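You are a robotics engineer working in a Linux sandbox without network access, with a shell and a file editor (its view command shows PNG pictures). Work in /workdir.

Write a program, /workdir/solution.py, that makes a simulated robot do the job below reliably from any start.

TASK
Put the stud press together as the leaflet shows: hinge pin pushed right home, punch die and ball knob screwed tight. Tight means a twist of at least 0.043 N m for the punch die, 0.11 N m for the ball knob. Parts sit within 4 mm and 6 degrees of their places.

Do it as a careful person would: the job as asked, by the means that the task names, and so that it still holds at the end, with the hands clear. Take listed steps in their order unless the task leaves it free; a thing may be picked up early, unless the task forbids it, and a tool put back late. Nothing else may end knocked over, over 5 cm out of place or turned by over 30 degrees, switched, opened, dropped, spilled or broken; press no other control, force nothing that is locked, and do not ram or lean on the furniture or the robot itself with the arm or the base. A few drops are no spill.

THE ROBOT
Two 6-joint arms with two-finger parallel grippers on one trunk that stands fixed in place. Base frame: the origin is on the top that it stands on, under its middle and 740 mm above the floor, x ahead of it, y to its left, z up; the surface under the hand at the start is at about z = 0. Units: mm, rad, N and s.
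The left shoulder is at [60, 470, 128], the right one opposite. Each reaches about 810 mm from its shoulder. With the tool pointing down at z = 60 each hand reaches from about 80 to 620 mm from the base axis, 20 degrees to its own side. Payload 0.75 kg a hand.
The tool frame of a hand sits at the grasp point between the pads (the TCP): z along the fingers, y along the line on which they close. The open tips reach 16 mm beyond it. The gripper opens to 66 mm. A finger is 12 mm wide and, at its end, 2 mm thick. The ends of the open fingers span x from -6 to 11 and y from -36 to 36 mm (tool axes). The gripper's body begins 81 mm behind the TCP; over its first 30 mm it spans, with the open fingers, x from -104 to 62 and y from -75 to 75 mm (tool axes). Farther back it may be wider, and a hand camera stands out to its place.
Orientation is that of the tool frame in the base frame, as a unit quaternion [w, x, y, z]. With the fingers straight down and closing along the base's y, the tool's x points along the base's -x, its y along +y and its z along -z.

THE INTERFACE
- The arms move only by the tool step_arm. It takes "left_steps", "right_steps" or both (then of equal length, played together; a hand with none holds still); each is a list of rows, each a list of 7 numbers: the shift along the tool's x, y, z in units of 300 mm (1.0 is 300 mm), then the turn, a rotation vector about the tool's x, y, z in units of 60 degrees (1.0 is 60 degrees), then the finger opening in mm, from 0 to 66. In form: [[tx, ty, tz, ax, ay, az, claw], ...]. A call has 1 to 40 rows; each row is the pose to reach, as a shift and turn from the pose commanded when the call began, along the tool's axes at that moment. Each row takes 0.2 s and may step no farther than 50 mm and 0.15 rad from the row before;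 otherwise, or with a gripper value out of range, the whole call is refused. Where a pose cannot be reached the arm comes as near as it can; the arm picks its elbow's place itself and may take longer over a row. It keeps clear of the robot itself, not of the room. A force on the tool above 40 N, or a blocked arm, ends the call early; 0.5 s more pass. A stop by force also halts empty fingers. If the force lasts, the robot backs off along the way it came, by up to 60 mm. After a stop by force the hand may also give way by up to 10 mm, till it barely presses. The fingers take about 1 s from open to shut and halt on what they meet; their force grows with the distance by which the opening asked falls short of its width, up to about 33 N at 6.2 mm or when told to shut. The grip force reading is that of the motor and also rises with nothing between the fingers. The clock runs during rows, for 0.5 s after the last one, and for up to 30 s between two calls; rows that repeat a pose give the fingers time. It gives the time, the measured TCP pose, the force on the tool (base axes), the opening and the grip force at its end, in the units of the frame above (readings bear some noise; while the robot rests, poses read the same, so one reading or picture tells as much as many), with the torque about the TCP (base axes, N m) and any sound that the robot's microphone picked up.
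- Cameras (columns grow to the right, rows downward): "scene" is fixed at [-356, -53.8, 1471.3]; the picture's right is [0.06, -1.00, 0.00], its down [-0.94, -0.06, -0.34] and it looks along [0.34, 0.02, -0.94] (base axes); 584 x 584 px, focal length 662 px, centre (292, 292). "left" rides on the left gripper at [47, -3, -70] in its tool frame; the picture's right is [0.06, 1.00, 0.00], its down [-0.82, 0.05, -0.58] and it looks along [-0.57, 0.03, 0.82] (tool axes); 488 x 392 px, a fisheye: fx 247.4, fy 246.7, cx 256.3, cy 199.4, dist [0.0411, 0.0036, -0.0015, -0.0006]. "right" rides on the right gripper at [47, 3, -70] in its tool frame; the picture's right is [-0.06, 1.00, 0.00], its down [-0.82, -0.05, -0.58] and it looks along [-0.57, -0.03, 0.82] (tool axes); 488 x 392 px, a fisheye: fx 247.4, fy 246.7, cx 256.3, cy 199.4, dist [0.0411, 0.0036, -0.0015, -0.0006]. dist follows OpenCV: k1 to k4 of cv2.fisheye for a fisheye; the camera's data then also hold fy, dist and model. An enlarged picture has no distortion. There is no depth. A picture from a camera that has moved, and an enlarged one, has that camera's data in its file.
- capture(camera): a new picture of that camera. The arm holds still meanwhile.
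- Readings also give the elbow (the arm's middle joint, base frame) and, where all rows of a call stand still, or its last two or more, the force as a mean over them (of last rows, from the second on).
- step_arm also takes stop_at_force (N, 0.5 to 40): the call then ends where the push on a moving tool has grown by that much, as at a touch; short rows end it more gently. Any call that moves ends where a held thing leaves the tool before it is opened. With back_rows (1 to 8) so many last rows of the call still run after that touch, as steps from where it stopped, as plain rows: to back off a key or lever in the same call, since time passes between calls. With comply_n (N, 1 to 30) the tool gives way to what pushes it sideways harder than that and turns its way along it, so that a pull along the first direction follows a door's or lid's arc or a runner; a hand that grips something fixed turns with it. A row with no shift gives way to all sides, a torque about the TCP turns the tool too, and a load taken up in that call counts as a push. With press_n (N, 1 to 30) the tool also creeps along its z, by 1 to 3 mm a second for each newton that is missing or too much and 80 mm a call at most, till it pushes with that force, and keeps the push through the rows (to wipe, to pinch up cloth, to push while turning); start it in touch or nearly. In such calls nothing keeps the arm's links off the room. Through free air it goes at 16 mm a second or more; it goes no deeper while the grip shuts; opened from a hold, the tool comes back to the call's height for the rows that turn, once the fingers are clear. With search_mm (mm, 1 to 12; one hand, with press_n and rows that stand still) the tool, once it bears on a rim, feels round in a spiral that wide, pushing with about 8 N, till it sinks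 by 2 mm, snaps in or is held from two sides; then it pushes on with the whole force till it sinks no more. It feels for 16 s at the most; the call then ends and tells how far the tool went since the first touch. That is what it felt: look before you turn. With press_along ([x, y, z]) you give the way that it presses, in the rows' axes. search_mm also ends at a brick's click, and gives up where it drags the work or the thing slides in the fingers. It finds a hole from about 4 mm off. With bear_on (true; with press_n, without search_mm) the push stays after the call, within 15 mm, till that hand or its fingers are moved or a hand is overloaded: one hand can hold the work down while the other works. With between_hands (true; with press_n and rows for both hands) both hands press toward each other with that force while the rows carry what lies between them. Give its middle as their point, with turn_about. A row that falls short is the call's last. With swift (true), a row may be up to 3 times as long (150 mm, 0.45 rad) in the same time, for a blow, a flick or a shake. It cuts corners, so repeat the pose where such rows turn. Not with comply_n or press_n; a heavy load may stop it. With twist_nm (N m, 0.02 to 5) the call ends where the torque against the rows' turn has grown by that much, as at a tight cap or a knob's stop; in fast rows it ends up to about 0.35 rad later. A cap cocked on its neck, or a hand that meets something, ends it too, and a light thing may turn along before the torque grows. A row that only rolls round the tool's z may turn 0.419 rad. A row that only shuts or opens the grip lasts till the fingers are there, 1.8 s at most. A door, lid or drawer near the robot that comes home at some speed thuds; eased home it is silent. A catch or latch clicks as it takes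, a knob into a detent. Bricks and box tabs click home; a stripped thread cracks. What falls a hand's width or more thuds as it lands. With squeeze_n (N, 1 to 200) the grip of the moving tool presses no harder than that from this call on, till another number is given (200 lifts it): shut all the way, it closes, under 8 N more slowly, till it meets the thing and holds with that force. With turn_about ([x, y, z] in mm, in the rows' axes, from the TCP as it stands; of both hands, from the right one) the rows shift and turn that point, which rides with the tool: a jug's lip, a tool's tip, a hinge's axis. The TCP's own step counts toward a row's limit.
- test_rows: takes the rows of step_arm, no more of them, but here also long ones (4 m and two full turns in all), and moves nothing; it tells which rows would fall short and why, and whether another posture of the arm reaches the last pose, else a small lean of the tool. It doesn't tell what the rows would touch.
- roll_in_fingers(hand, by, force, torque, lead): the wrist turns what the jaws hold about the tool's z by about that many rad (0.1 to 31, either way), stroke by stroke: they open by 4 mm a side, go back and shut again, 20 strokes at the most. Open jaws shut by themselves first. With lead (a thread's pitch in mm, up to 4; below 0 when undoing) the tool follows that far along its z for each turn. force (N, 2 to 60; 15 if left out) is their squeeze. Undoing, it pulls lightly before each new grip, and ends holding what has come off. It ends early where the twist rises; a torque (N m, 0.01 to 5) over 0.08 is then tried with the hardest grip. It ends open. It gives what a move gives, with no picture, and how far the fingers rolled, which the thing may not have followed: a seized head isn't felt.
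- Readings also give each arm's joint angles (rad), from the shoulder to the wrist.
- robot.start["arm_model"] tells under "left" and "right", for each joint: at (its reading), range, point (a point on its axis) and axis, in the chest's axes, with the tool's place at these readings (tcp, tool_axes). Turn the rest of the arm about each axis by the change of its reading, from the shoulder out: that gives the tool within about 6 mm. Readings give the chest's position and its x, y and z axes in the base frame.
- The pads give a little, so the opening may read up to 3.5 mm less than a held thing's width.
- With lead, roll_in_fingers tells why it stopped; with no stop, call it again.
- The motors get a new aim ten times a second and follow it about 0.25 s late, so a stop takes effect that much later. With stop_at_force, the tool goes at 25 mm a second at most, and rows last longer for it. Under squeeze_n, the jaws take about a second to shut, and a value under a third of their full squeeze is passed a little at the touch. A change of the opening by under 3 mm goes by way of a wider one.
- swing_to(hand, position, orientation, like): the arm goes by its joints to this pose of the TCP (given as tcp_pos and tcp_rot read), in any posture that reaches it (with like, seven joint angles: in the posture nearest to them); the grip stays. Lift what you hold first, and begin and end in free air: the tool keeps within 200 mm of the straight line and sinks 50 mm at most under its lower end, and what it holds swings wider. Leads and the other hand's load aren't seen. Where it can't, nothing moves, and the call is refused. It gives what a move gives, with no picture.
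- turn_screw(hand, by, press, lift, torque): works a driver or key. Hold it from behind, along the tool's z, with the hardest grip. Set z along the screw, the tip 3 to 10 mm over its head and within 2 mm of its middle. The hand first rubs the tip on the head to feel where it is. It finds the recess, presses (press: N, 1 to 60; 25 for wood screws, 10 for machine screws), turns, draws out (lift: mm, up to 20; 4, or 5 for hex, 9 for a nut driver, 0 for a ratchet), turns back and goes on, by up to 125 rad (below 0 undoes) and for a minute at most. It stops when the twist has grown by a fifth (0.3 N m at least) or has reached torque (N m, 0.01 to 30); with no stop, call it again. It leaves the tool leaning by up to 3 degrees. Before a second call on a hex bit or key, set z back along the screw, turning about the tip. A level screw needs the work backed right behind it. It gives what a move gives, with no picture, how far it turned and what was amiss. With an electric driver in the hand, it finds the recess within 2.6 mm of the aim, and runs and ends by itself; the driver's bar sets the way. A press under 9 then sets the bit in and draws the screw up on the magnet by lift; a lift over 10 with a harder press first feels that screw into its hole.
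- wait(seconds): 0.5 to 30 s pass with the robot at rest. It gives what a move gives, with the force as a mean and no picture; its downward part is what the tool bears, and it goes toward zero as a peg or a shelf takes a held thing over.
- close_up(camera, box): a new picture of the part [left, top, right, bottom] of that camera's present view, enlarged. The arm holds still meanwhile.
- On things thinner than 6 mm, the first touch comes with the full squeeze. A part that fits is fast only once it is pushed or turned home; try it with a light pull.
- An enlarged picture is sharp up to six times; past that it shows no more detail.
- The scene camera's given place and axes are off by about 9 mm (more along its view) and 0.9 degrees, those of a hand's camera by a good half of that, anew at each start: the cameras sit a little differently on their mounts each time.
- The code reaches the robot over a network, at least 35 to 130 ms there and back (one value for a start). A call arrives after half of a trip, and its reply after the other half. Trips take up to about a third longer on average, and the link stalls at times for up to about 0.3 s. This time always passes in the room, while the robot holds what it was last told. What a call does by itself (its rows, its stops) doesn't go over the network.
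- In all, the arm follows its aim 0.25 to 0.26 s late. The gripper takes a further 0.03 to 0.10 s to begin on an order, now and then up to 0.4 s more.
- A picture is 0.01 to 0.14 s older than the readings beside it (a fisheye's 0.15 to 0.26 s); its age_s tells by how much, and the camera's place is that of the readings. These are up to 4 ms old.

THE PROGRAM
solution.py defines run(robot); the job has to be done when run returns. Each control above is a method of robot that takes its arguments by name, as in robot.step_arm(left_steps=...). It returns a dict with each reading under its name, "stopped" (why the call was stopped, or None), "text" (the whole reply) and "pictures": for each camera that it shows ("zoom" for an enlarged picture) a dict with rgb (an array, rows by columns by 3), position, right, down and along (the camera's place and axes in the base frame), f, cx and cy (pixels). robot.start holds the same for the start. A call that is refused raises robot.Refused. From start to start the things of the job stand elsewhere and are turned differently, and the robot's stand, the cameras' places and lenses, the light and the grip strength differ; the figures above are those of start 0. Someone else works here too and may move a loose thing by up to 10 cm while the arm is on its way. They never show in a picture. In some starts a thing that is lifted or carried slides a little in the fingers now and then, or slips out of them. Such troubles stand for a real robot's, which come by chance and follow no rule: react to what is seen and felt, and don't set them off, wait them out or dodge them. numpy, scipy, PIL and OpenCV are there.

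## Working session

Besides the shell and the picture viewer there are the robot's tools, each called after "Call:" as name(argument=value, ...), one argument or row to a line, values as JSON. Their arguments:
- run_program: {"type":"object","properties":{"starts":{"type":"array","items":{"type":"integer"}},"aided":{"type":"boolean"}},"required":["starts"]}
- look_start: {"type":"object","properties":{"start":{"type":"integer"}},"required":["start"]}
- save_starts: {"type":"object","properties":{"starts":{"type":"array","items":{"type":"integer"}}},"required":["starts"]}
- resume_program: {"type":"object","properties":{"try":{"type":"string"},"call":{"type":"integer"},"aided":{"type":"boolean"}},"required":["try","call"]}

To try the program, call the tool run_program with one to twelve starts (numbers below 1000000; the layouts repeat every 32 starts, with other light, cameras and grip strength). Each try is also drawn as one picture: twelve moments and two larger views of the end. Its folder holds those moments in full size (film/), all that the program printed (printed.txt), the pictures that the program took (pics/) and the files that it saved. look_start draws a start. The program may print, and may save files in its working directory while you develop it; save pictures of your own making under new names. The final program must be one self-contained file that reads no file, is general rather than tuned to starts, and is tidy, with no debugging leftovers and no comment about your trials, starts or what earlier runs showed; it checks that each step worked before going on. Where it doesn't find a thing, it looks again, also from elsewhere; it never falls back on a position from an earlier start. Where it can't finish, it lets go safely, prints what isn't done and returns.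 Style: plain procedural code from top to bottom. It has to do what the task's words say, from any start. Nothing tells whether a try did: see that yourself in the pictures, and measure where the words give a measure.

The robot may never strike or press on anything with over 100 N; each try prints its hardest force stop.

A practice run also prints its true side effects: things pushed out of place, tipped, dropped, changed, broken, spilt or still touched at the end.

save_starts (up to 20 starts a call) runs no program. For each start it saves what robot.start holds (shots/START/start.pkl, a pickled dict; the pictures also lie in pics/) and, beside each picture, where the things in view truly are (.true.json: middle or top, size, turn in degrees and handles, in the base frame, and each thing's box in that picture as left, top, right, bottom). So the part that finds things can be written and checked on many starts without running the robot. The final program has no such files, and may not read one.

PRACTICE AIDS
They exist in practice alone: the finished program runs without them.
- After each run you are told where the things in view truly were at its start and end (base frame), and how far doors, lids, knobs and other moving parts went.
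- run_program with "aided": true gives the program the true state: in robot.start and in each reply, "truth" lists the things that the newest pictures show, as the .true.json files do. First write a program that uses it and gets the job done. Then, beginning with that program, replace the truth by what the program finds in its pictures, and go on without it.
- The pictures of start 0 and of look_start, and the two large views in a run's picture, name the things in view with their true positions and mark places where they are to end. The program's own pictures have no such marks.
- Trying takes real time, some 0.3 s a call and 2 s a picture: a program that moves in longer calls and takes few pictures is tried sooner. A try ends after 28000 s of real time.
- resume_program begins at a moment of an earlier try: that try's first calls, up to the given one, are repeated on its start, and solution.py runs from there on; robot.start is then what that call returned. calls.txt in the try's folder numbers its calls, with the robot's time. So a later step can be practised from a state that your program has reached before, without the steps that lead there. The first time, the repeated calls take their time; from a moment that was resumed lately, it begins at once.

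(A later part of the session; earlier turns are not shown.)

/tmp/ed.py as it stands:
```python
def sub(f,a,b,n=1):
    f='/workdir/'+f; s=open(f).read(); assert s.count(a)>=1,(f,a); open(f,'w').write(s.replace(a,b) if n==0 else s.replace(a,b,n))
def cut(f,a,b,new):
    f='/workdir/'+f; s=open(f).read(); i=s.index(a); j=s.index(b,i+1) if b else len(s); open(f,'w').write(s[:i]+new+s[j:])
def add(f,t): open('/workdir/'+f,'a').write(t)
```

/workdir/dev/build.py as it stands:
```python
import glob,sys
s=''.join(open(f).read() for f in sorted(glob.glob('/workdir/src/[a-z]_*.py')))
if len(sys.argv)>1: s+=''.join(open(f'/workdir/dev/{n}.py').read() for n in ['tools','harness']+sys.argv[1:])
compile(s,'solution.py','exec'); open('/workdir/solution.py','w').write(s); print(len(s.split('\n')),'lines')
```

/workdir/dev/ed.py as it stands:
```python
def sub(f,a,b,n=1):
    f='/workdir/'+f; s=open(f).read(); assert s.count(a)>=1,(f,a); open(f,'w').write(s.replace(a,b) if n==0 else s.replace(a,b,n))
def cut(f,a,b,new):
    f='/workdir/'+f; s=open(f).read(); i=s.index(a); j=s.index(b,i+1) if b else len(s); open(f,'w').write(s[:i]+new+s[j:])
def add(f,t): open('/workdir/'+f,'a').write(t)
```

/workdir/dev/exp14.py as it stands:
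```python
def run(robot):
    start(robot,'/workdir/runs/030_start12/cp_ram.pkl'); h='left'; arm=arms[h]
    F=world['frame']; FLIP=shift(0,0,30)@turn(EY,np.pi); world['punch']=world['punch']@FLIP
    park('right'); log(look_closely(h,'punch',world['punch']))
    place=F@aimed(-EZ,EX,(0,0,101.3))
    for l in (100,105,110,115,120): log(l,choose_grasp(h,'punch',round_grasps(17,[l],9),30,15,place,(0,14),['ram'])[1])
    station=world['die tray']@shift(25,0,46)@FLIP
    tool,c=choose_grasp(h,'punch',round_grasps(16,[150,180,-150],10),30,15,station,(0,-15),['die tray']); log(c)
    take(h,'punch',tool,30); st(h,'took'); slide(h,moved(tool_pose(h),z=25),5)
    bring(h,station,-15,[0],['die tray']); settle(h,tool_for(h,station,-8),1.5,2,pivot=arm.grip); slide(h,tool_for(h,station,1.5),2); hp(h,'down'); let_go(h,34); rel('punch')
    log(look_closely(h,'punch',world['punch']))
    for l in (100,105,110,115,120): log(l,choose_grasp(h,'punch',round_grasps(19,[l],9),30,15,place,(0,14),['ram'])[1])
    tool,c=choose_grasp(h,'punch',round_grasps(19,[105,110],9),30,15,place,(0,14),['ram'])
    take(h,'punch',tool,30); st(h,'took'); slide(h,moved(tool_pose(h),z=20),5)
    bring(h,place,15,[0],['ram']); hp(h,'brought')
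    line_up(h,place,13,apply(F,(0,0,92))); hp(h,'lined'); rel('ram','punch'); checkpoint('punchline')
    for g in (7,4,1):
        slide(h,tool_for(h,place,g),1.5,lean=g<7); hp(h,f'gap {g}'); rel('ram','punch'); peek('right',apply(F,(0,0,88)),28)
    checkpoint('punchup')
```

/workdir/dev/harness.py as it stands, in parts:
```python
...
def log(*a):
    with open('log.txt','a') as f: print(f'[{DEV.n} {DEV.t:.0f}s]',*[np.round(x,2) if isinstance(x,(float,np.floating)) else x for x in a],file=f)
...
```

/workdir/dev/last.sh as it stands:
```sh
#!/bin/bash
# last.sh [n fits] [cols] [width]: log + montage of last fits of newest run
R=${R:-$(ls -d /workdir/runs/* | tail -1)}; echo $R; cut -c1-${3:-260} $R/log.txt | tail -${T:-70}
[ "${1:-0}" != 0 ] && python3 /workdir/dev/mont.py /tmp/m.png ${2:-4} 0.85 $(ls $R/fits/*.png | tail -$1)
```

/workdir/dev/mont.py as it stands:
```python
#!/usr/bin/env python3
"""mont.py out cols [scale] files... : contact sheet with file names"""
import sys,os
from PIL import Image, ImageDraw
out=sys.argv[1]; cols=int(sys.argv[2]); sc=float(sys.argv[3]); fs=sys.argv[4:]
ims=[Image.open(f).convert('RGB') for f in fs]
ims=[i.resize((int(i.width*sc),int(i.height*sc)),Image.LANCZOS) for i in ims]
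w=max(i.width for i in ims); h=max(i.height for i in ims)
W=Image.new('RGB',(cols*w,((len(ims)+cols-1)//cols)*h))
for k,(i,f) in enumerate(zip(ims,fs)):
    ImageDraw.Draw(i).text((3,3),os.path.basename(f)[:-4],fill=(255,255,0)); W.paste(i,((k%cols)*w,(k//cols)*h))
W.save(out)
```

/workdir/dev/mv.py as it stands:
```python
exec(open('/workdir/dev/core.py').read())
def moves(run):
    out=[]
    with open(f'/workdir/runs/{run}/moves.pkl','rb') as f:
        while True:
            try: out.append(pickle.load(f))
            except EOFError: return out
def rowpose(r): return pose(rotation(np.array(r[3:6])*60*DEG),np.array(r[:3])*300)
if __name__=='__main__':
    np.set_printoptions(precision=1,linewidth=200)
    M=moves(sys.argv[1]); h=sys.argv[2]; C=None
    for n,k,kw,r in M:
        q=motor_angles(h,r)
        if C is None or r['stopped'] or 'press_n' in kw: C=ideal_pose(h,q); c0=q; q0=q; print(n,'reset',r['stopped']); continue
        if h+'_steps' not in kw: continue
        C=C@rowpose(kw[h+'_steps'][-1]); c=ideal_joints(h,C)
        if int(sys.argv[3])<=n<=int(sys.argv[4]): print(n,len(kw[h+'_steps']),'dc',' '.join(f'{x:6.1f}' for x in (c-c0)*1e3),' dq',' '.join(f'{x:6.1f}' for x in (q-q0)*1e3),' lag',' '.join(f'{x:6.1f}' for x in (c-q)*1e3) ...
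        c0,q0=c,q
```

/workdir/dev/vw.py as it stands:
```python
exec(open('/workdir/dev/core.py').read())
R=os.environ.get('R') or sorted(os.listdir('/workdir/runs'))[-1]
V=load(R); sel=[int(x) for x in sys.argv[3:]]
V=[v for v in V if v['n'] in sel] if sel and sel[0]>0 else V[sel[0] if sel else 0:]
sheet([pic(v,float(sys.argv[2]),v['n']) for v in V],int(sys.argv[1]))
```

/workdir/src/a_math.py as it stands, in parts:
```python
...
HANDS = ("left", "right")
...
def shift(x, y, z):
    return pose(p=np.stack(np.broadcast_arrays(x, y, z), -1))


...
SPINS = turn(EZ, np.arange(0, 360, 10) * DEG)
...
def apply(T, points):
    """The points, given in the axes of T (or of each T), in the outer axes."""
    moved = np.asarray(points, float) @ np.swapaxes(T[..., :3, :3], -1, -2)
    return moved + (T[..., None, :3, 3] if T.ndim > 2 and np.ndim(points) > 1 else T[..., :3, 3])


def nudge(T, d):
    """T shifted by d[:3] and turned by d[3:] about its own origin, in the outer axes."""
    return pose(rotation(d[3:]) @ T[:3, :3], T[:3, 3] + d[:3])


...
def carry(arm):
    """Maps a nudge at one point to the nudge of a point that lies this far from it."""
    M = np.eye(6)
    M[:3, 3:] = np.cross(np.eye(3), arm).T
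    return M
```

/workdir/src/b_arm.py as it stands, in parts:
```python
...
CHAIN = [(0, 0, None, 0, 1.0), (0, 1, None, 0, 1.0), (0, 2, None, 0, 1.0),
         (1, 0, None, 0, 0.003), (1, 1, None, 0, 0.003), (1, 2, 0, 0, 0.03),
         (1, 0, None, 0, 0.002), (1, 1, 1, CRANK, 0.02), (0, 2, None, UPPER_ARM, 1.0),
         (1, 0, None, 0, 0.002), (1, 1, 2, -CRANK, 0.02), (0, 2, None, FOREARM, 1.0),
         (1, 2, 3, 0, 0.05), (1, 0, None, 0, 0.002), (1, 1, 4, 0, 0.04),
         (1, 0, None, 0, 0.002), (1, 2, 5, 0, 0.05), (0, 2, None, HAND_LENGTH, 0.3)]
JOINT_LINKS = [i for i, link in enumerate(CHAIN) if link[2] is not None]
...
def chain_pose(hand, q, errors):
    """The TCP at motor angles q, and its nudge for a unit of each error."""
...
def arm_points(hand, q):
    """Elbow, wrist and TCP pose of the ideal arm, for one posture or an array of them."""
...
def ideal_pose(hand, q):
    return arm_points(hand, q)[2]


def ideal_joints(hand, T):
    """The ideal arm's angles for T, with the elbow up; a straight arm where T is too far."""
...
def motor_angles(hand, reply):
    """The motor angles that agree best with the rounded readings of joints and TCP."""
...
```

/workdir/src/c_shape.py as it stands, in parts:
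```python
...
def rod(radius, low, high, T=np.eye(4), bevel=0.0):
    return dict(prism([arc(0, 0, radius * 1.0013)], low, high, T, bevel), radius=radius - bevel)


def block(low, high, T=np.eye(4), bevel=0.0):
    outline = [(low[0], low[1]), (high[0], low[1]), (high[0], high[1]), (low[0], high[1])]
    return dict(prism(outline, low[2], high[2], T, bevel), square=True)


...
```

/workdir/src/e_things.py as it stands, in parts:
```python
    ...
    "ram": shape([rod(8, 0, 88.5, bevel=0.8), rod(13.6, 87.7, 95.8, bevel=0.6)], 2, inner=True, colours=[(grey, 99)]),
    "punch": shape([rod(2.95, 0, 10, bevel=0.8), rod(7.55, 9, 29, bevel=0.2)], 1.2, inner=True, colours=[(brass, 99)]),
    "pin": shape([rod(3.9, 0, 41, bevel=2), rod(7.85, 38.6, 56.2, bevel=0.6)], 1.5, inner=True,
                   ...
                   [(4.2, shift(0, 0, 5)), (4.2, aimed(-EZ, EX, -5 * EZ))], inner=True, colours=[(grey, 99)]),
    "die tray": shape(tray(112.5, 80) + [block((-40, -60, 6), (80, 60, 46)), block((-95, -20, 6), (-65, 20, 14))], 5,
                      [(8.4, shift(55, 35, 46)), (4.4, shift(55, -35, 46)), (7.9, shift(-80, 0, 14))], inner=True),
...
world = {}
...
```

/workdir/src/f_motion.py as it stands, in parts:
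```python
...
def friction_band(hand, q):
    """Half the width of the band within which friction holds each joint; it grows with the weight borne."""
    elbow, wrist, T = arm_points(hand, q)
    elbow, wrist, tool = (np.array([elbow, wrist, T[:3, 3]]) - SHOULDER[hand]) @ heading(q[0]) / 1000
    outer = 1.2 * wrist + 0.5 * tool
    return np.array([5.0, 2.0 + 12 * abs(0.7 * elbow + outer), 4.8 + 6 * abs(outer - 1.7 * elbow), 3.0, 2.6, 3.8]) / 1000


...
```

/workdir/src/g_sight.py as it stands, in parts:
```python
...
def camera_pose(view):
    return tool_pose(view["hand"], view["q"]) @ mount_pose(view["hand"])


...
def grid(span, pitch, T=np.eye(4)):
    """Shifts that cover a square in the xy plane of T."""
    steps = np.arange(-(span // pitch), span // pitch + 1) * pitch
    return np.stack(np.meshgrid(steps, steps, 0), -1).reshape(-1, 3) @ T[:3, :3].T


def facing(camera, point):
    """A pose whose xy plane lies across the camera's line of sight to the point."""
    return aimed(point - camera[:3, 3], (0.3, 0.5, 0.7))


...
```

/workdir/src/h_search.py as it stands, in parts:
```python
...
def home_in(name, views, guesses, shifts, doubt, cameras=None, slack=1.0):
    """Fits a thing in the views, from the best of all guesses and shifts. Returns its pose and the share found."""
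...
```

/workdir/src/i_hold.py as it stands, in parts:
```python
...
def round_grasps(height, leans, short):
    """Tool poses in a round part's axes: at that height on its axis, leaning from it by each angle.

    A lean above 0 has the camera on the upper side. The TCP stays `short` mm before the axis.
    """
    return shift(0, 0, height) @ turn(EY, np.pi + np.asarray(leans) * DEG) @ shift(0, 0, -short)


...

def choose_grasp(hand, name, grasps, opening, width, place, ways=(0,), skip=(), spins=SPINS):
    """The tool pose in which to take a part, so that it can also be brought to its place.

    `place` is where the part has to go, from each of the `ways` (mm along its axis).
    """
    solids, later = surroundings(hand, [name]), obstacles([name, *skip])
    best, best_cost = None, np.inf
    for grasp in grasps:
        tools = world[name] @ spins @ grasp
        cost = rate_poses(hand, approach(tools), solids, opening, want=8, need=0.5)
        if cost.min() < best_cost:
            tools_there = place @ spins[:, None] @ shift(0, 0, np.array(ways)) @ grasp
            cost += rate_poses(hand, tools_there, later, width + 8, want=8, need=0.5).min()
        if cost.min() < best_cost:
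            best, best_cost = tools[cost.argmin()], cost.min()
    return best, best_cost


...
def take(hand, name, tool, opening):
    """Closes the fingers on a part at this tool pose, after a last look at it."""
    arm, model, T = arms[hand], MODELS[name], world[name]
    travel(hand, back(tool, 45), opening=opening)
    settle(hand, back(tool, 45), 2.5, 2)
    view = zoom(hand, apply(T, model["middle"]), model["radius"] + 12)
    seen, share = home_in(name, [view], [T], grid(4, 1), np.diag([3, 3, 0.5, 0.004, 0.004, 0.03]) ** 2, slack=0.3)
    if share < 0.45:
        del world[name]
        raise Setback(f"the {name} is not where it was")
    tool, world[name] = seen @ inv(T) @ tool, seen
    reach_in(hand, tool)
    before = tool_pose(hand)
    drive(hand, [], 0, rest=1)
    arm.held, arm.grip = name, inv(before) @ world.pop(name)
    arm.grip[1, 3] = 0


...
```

View /tmp/m.png

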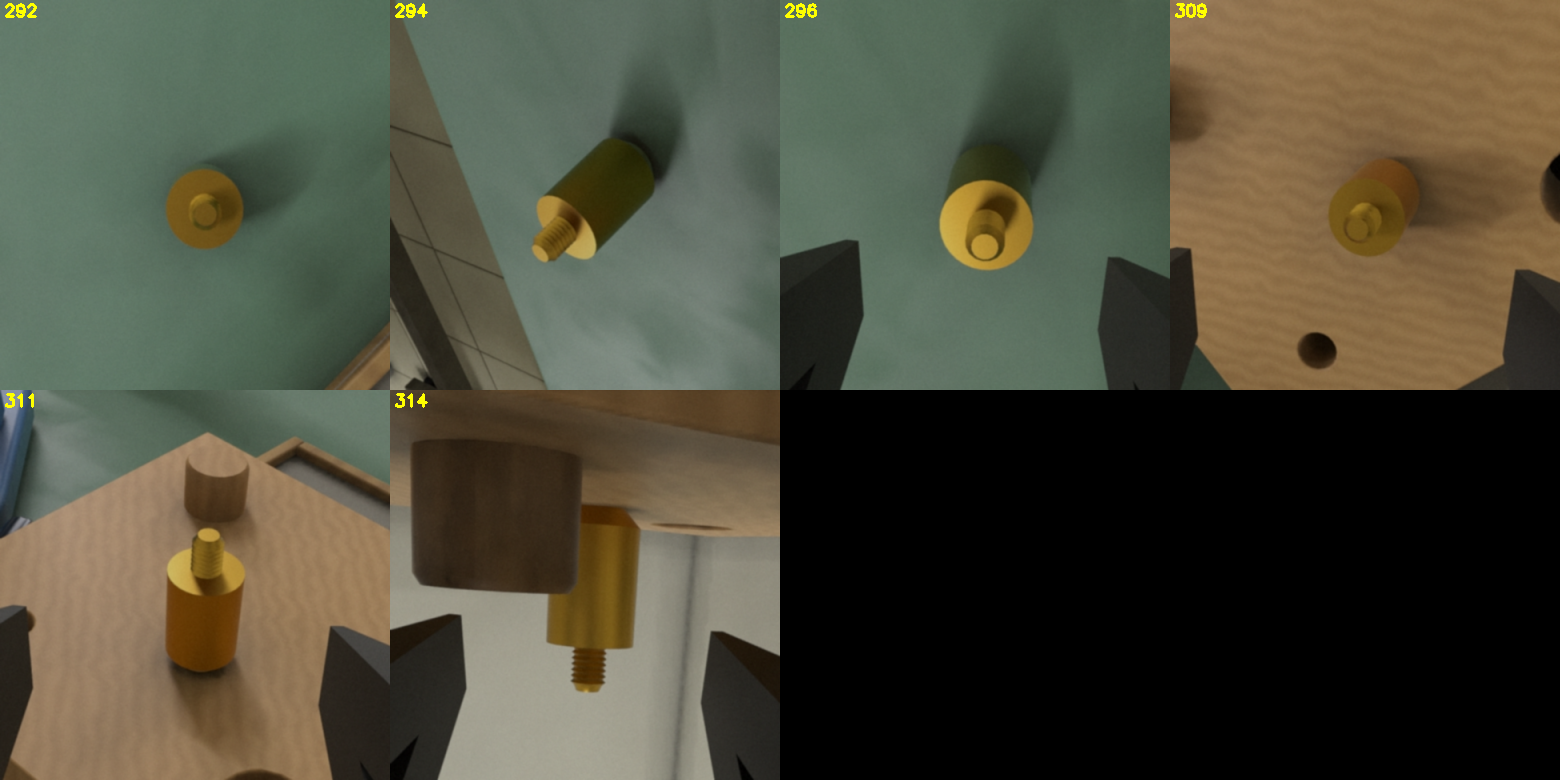

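```bash
cd /workdir; python3 - <<'E'
exec(open('/workdir/dev/ed.py').read())
sub('src/e_things.py','rod(7.55, 9, 29, bevel=0.2)]','rod(7.55, 9, 27.6, bevel=0.2), rod(5.3, 20, 30)]')
sub('src/e_things.py','block((-95, -20, 6), (-65, 20, 14))], 5,','block((-95, -20, 6), (-65, 20, 14)),\n                                        rod(7.5, 46, 58, shift(-15, -35, 0), 0.8)], 5,')
sub('src/i_hold.py','''    seen, share = home_in(name, [view], [T], grid(4, 1), np.diag([3, 3, 0.5, 0.004, 0.004, 0.03]) ** 2, slack=0.3)''',
'''    shifts = grid(7, 1, facing(camera_pose(view), T[:3, 3]))
    seen, share = home_in(name, [view], [T], shifts, np.diag([2.5, 2.5, 1.2, 0.004, 0.004, 0.03]) ** 2, slack=0.3)''')
sub('src/i_hold.py','ways=(0,), skip=(), spins=SPINS):','ways=(0,), skip=(), spins=SPINS, T=None):')
sub('src/i_hold.py','tools = world[name] @ spins @ grasp','tools = (world[name] if T is None else T) @ spins @ grasp')
sub('dev/exp14.py',"""    for l in (100,105,110,115,120): log(l,choose_grasp(h,'punch',round_grasps(17,[l],9),30,15,place,(0,14),['ram'])[1])
    station=world['die tray']@shift(25,0,46)@FLIP
""","""    S=[world['die tray']@shift(x,y,46)@FLIP for x,y in ((20,45),(20,-45),(66,0),(-27,3),(20,0))]
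    C=[[choose_grasp(h,'punch',round_grasps(18,[l],9),30,15,place,(0,14),['ram'],T=s)[1] for l in (95,100,105,110,115)] for s in S]; log(np.round(C,1))
    station=S[np.argmin(np.min(C,1))]
""")
sub('dev/exp14.py',"""    for l in (100,105,110,115,120): log(l,choose_grasp(h,'punch',round_grasps(19,[l],9),30,15,place,(0,14),['ram'])[1])
    tool,c=choose_grasp(h,'punch',round_grasps(19,[105,110],9)""","""    tool,c=choose_grasp(h,'punch',round_grasps(18,[100,105,110],9)""")
E
python3 dev/build.py exp14
```

```text
1832 lines
```

Call:
resume_program(
  try="030_start12",
  call=289,
  aided=true,
)

```text
start 12: the program ran to its end; ended at 603 s after 60 calls; force stops 0; side effects: press upper die is still touched; picture: runs/032_start12/film.png
truly, at the start (base frame, mm): stud press frame middle [230.0, 49.0, 105.0], turned 88.0 degrees; cup die middle [159.0, 269.0, 46.0], turned -92.0 degrees; return spring middle [156.0, 199.0, 61.0], turned -92.0 degrees; ram middle [2.0, 270.0, 48.0], turned -70.0 degrees; press lever middle [191.0, -204.0, 23.0], turned -67.0 degrees; hinge pin middle [202.0, 157.0, 16.0], turned -75.0 degrees; punch die middle [7.0, 183.0, 15.0], turned 9.0 degrees; ball knob middle [-15.0, -192.0, 16.0], turned 115.0 degrees; die tray middle [172.0, 233.0, 29.0], turned -92.0 degrees; stud press leaflet middle [460.0, 14.0, 133.0], turned -89.0 degrees; lever tray middle [179.0, -198.0, 9.0], turned -85.0 degrees
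truly, at the end (base frame, mm): stud press frame middle [195.0, 30.0, 105.0], turned 40.0 degrees; cup die middle [218.0, 3.0, 35.0], turned 70.0 degrees; return spring middle [219.0, 4.0, 165.0], turned 2.0 degrees; ram middle [218.0, 4.0, 141.0], turned 65.0 degrees; press lever middle [191.0, -204.0, 23.0], turned -67.0 degrees; hinge pin middle [201.0, 158.0, 16.0], turned -75.0 degrees; punch die middle [217.0, 4.0, 83.0], turned -112.0 degrees; ball knob middle [-15.0, -192.0, 16.0], turned 115.0 degrees; lever tray middle [179.0, -198.0, 9.0], turned -85.0 degrees; stud press leaflet middle [460.0, 14.0, 133.0], turned -89.0 degrees; die tray middle [171.0, 234.0, 29.0], turned -92.0 degrees
```

```bash
cd /workdir; T=250 dev/last.sh 0 | sed 's/TRUE frame .195.0, 33.0, 105.0. -49.0 0//'; tail -5 $(ls -d runs/* | tail -1)/printed.txt; python3 dev/vw.py 4 0.8 -8
```

```text
/workdir/runs/032_start12
[294 521s]      fit punch [292, 294] 0.72 moved [ 0.3  1.2  0.5 -0.  -0.3  1.3]
[294 521s] look_closely ('punch', np.True_)
[294 521s] True
[294 521s] [[ inf 40.7 30.5  inf  inf]
 [ inf  inf 29.3  inf  inf]
 [ inf 31.4 24.3  inf  inf]
 [33.2 25.6 24.3  inf  inf]
 [ inf  inf 29.9  inf  inf]]
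[294 521s] 0.02
[296 525s]      fit punch [296] 0.73 moved [ 0.2 -0.8  1.3 -0.   0.  -0.1]
[299 529s] took l tcp(frame) [-269.8  -45.9   24.9] lag [-0.1 -0.3  0.6  0.  -0.  -0. ] F [ 0.4 -1.4  5.5] T [0.11 0.1  0.03] gap 13.5 21.0
[303 536s] down punch at [-222.56   95.15   76.76] axis [-0.   -0.01 -1.  ] lag [-0.2  0.5 -2.3] F [-3.3  1.8 14.7] gap 13.5
[307 540s]     [('punch', [-221.8, 96.1, 61.0], 44.0, 0)]
[311 546s]      fit punch [309, 311] 0.69 moved [-0.6  0.3 -0.5 -0.   0.  -3.8]
[311 546s] look_closely ('punch', np.True_)
[311 546s] True
[315 557s]      fit punch [315] 0.51 moved [-0.8 -0.1 -0.4  0.1 -0.1  0.3]
[324 568s] took l tcp(frame) [-226.7   88.    60.7] lag [-0.1 -0.1 -0.3 -0.   0.1 -0. ] F [-0.3 -0.7  1.5] T [-0.18  0.05  0.  ] gap 13.5 20.4
[327 581s] brought punch at [-2.8  14.5  79.67] axis [-0.03 -0.   -1.  ] lag [  3.3 -14.5   6.6] F [-8.5  1.   2.6] gap 13.5
[333 592s]      fit frame [332] 0.77 moved [ 1.9 -2.   0.3  0.   0.  -0. ]
[333 592s]      fit frame [333] 0.5 moved [ 1.2 -3.4  0.7  0.1  0.  -0.1]
[333 592s]      fit punch [332, 333] 0.48 moved [-1.7  0.8 -0.3  2.3 -2.7 -0.1]
[339 597s]      fit frame [338] 0.53 moved [ 2.1 -1.8  0.2  0.   0.  -0. ]
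[339 597s]      fit frame [339] 0.48 moved [ 0.9 -3.6  0.7  0.2  0.1 -0.1]
[339 597s]      fit punch [338, 339] 0.44 moved [ 0.2  0.1 -0.1 -0.   0.3 -0. ]
[339 597s] lined punch at [ 0.07  0.21 87.49] axis [-0. -0. -1.] lag [-0.1 -0.3 -0.2] F [-0.2 -0.9  0.9] gap 13.5
[340 597s]    TRUE frame [195.0, 30.0, 105.0] -50.0 0 [('ram', [-0.3, 0.9, 140.0], 66.0, 0), ('punch', [-0.9, 0.1, 73.0], -112.0, 2)]
[340 597s] CHECKPOINT punchline call 340 real 122
[341 600s] gap 7 punch at [-0.75  0.61 92.62] axis [-0.01 -0.   -1.  ] lag [ 0.9 -0.6  1.7] F [ 6.5 -0.5 -5.1] gap 13.5
[342 600s]    TRUE frame [195.0, 30.0, 105.0] -50.0 0 [('ram', [-0.3, 0.9, 140.0], 66.0, 0), ('punch', [-0.9, 0.1, 79.0], -112.0, 2)]
[344 601s] gap 4 punch at [-1.1   0.33 93.62] axis [-0.01  0.   -1.  ] lag [ 1.3 -0.4  3.7] F [ 4.1 -1.2 -7.6] gap 13.5
[345 601s]    TRUE frame [195.0, 30.0, 105.0] -50.0 0 [('ram', [0.5, 0.3, 140.0], 64.0, 1), ('punch', [-1.7, 0.8, 79.0], -112.0, 2)]
[347 603s] gap 1 punch at [-0.25  0.2  96.56] axis [-0.01  0.   -1.  ] lag [ 0.5 -0.2  3.8] F [ 4.2  0.  -7.4] gap 13.9
[348 603s]    TRUE frame [195.0, 30.0, 105.0] -50.0 0 [('ram', [-0.3, 0.9, 141.0], 65.0, 1), ('punch', [-0.9, 0.1, 83.0], -111.0, 1)]
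[349 603s] CHECKPOINT punchup call 349 real 139
```

View /tmp/m.png

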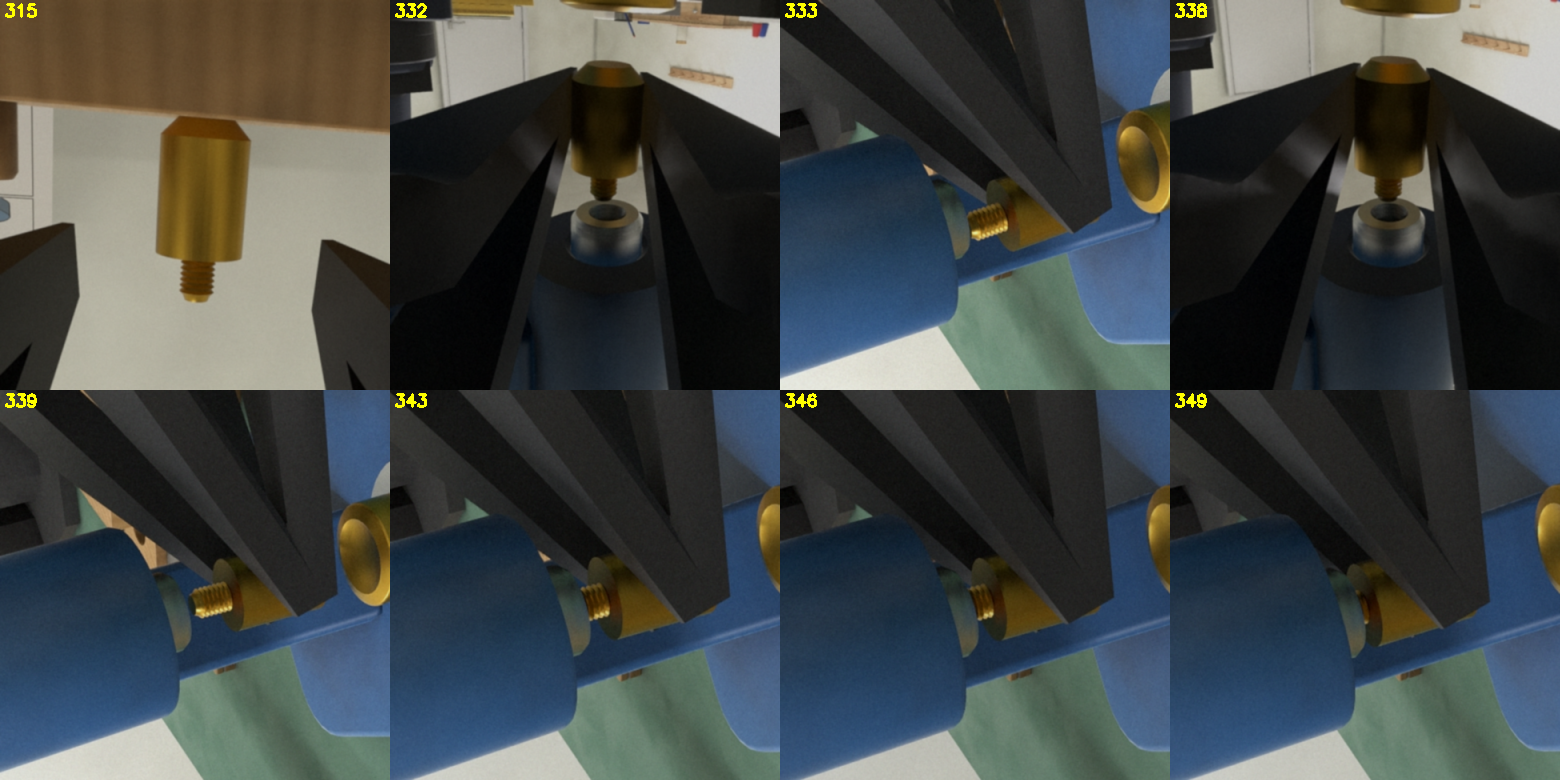

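```bash
cd /workdir
grep -E '^ *(32[3-9]) ' runs/032_start12/calls.txt | cut -c1-200; cat > dev/sag.py <<'E'
__name__='x'
exec(open('/workdir/dev/mv.py').read())
from scipy.optimize import least_squares
def G(h,q):
    T,r=chain_pose(h,q,np.zeros(len(CHAIN))); r=r[:,JOINT_LINKS]; e,w,_=arm_points(h,q); out=[]
    for p,last in ((e,2),(w,4),(T[:3,3],6),(apply(T,(-100,0,-200)),6)):
        J=(carry(p-T[:3,3])@r)[2].copy(); J[last:]=0; out.append(-J/1000)
    return np.array(out)
segs=[]
for run in sys.argv[1:]:
    M=moves(run)
    for h in HANDS:
        seg=None
        for n,k,kw,r in M:
            q=motor_angles(h,r)
            if seg is None or r['stopped'] or 'press_n' in kw: seg=dict(h=h,C=ideal_pose(h,q),R=np.eye(4),obs=[],run=run); segs.append(seg); continue
            if h+'_steps' not in kw: continue
            rows=kw[h+'_steps']; P=[seg['R']]+[seg['R']@rowpose(x) for x in rows]; seg['R']=P[-1]
            if len(rows)>=8:
                c=ideal_joints(h,seg['C']@np.array(P)); d=c[-1]-c[-7]
                seg['obs'].append((P[-1],q,np.clip(d/0.03,-1,1)*friction_band(h,q),np.abs(d)>0.03,G(h,q),n))
segs=[s for s in segs if len(s['obs'])>=2]; print([(s['run'],s['h'],len(s['obs'])) for s in segs])
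def sag(x,g): return np.array([0,x[0]*(0.7*g[0,1]+1.2*g[1,1]+0.5*g[2,1]),x[1]*(1.2*g[1,2]+0.5*g[2,2]),x[2]*g[2,3]+x[5]*g[3,3],x[3]*g[2,4]+x[6]*g[3,4],x[4]*g[3,5]])
def res(x,show=False):
    out=[]
    for i,s in enumerate(segs):
        C=nudge(s['C'],x[7+6*i:13+6*i]*[10,10,10,.01,.01,.01])
        for R,q,b,ok,g,n in s['obs']:
            e=(ideal_joints(s['h'],C@R)-q-b)*1e3-sag(x,g); out.append(e*np.where(ok,1,0.3))
            if show: print(s['run'],s['h'][0],n,e.round(0),ok*1)
    return np.ravel(out)
x=least_squares(res,np.zeros(7+6*len(segs)),loss='soft_l1',f_scale=3).x; res(x,True); print(x[:7]); print(x[7:].reshape(-1,6)*10); print(res(x).reshape(-1,6).std(0))
E
python3 dev/sag.py 027_start12 031_start12 032_start12
```

```text
323 566.4 s step_arm
324 567.6 s step_arm
325 569.0 s step_arm
326 578.1 s step_arm
327 581.4 s step_arm
328 582.4 s step_arm
329 583.4 s step_arm
[('027_start12', 'left', 8), ('027_start12', 'right', 4), ('031_start12', 'left', 8), ('032_start12', 'left', 9)]
027_start12 l 139 [-3. -1.  0. -2.  1.  2.] [0 1 1 1 0 1]
027_start12 l 141 [ 1. -2. -3.  2.  3.  2.] [1 0 1 1 0 1]
027_start12 l 143 [-0. -5.  3.  0. -3. -4.] [0 0 1 1 1 1]
027_start12 l 151 [-1.  0. -1.  3.  3. -6.] [1 1 1 1 1 1]
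027_start12 l 185 [ 0.  1.  1. -1. -2. -1.] [1 1 1 1 1 1]
027_start12 l 187 [ 2.  2. -0.  1.  3.  0.] [1 1 1 1 1 1]
027_start12 l 189 [-4.  1.  1.  3.  1. -0.] [1 1 0 0 1 1]
027_start12 l 196 [ 1. -4. -0. -3. -5. -2.] [1 1 1 1 1 1]
027_start12 r 138 [ 3.  1. -3.  2.  3. -1.] [1 1 1 1 1 1]
027_start12 r 153 [-1. -0.  1. -0.  4.  1.] [1 1 1 1 1 1]
027_start12 r 184 [-2. -5.  4. -1. -3.  1.] [1 1 1 1 1 1]
027_start12 r 200 [ 0.  3. -0. -0. -0.  0.] [1 1 1 1 1 1]
031_start12 l 291 [-1. -3. -7. -2.  4.  0.] [1 1 0 1 1 1]
031_start12 l 293 [ 0. -0. -1.  0.  3.  2.] [1 1 1 1 0 1]
031_start12 l 295 [-1.  1. -0.  2. -1. -1.] [1 1 1 1 1 1]
031_start12 l 301 [-4.  6.  3. -2. -4. -2.] [1 0 1 0 1 1]
031_start12 l 308 [ 3.  2. -1. -2. -0. -2.] [1 1 1 1 1 1]
031_start12 l 310 [-1. -1. -4.  1.  0. -5.] [1 1 0 1 1 1]
031_start12 l 312 [ 7. -2. -1. -1. -1.  2.] [1 1 1 1 1 1]
031_start12 l 313 [ 2. -1.  2. -0. -2. -2.] [0 1 1 0 1 1]
032_start12 l 291 [ 1.  1. -7. -4.  4. -3.] [1 1 0 1 1 1]
032_start12 l 293 [ 4.  2. -1.  0.  4.  0.] [1 1 1 1 0 1]
032_start12 l 295 [-0. -0.  2.  3.  1. -5.] [1 1 1 1 1 1]
032_start12 l 301 [-7. 14.  1. -3.  2.  0.] [1 1 1 0 1 1]
032_start12 l 308 [ 3.  0.  1.  1. -1. -6.] [1 1 1 1 1 1]
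032_start12 l 310 [ 4. -1.  1.  3.  2.  0.] [1 1 1 1 1 1]
032_start12 l 312 [  1. -19.   6.  -1.   0.  -1.] [0 0 1 1 1 1]
032_start12 l 326 [-4.  6. -7. -4. 11.  5.] [1 1 1 1 0 1]
032_start12 l 327 [-32.  -1.  -1. -20. -22.   0.] [1 1 1 1 1 1]
[-24.09 -19.89 -34.54 -29.87 -20.52 -15.86   5.35]
[[  2.3   -1.85   6.37 -19.39  -3.46   7.38]
 [  0.69   2.73   5.48  17.04  -5.45  -0.65]
 [ -2.61  -1.18  18.25 -41.41  -8.61  -8.84]
 [ -1.9   -0.51  18.04 -39.25 -10.23  -5.02]]
[6.51 3.47 2.3  4.06 4.63 2.61]
```

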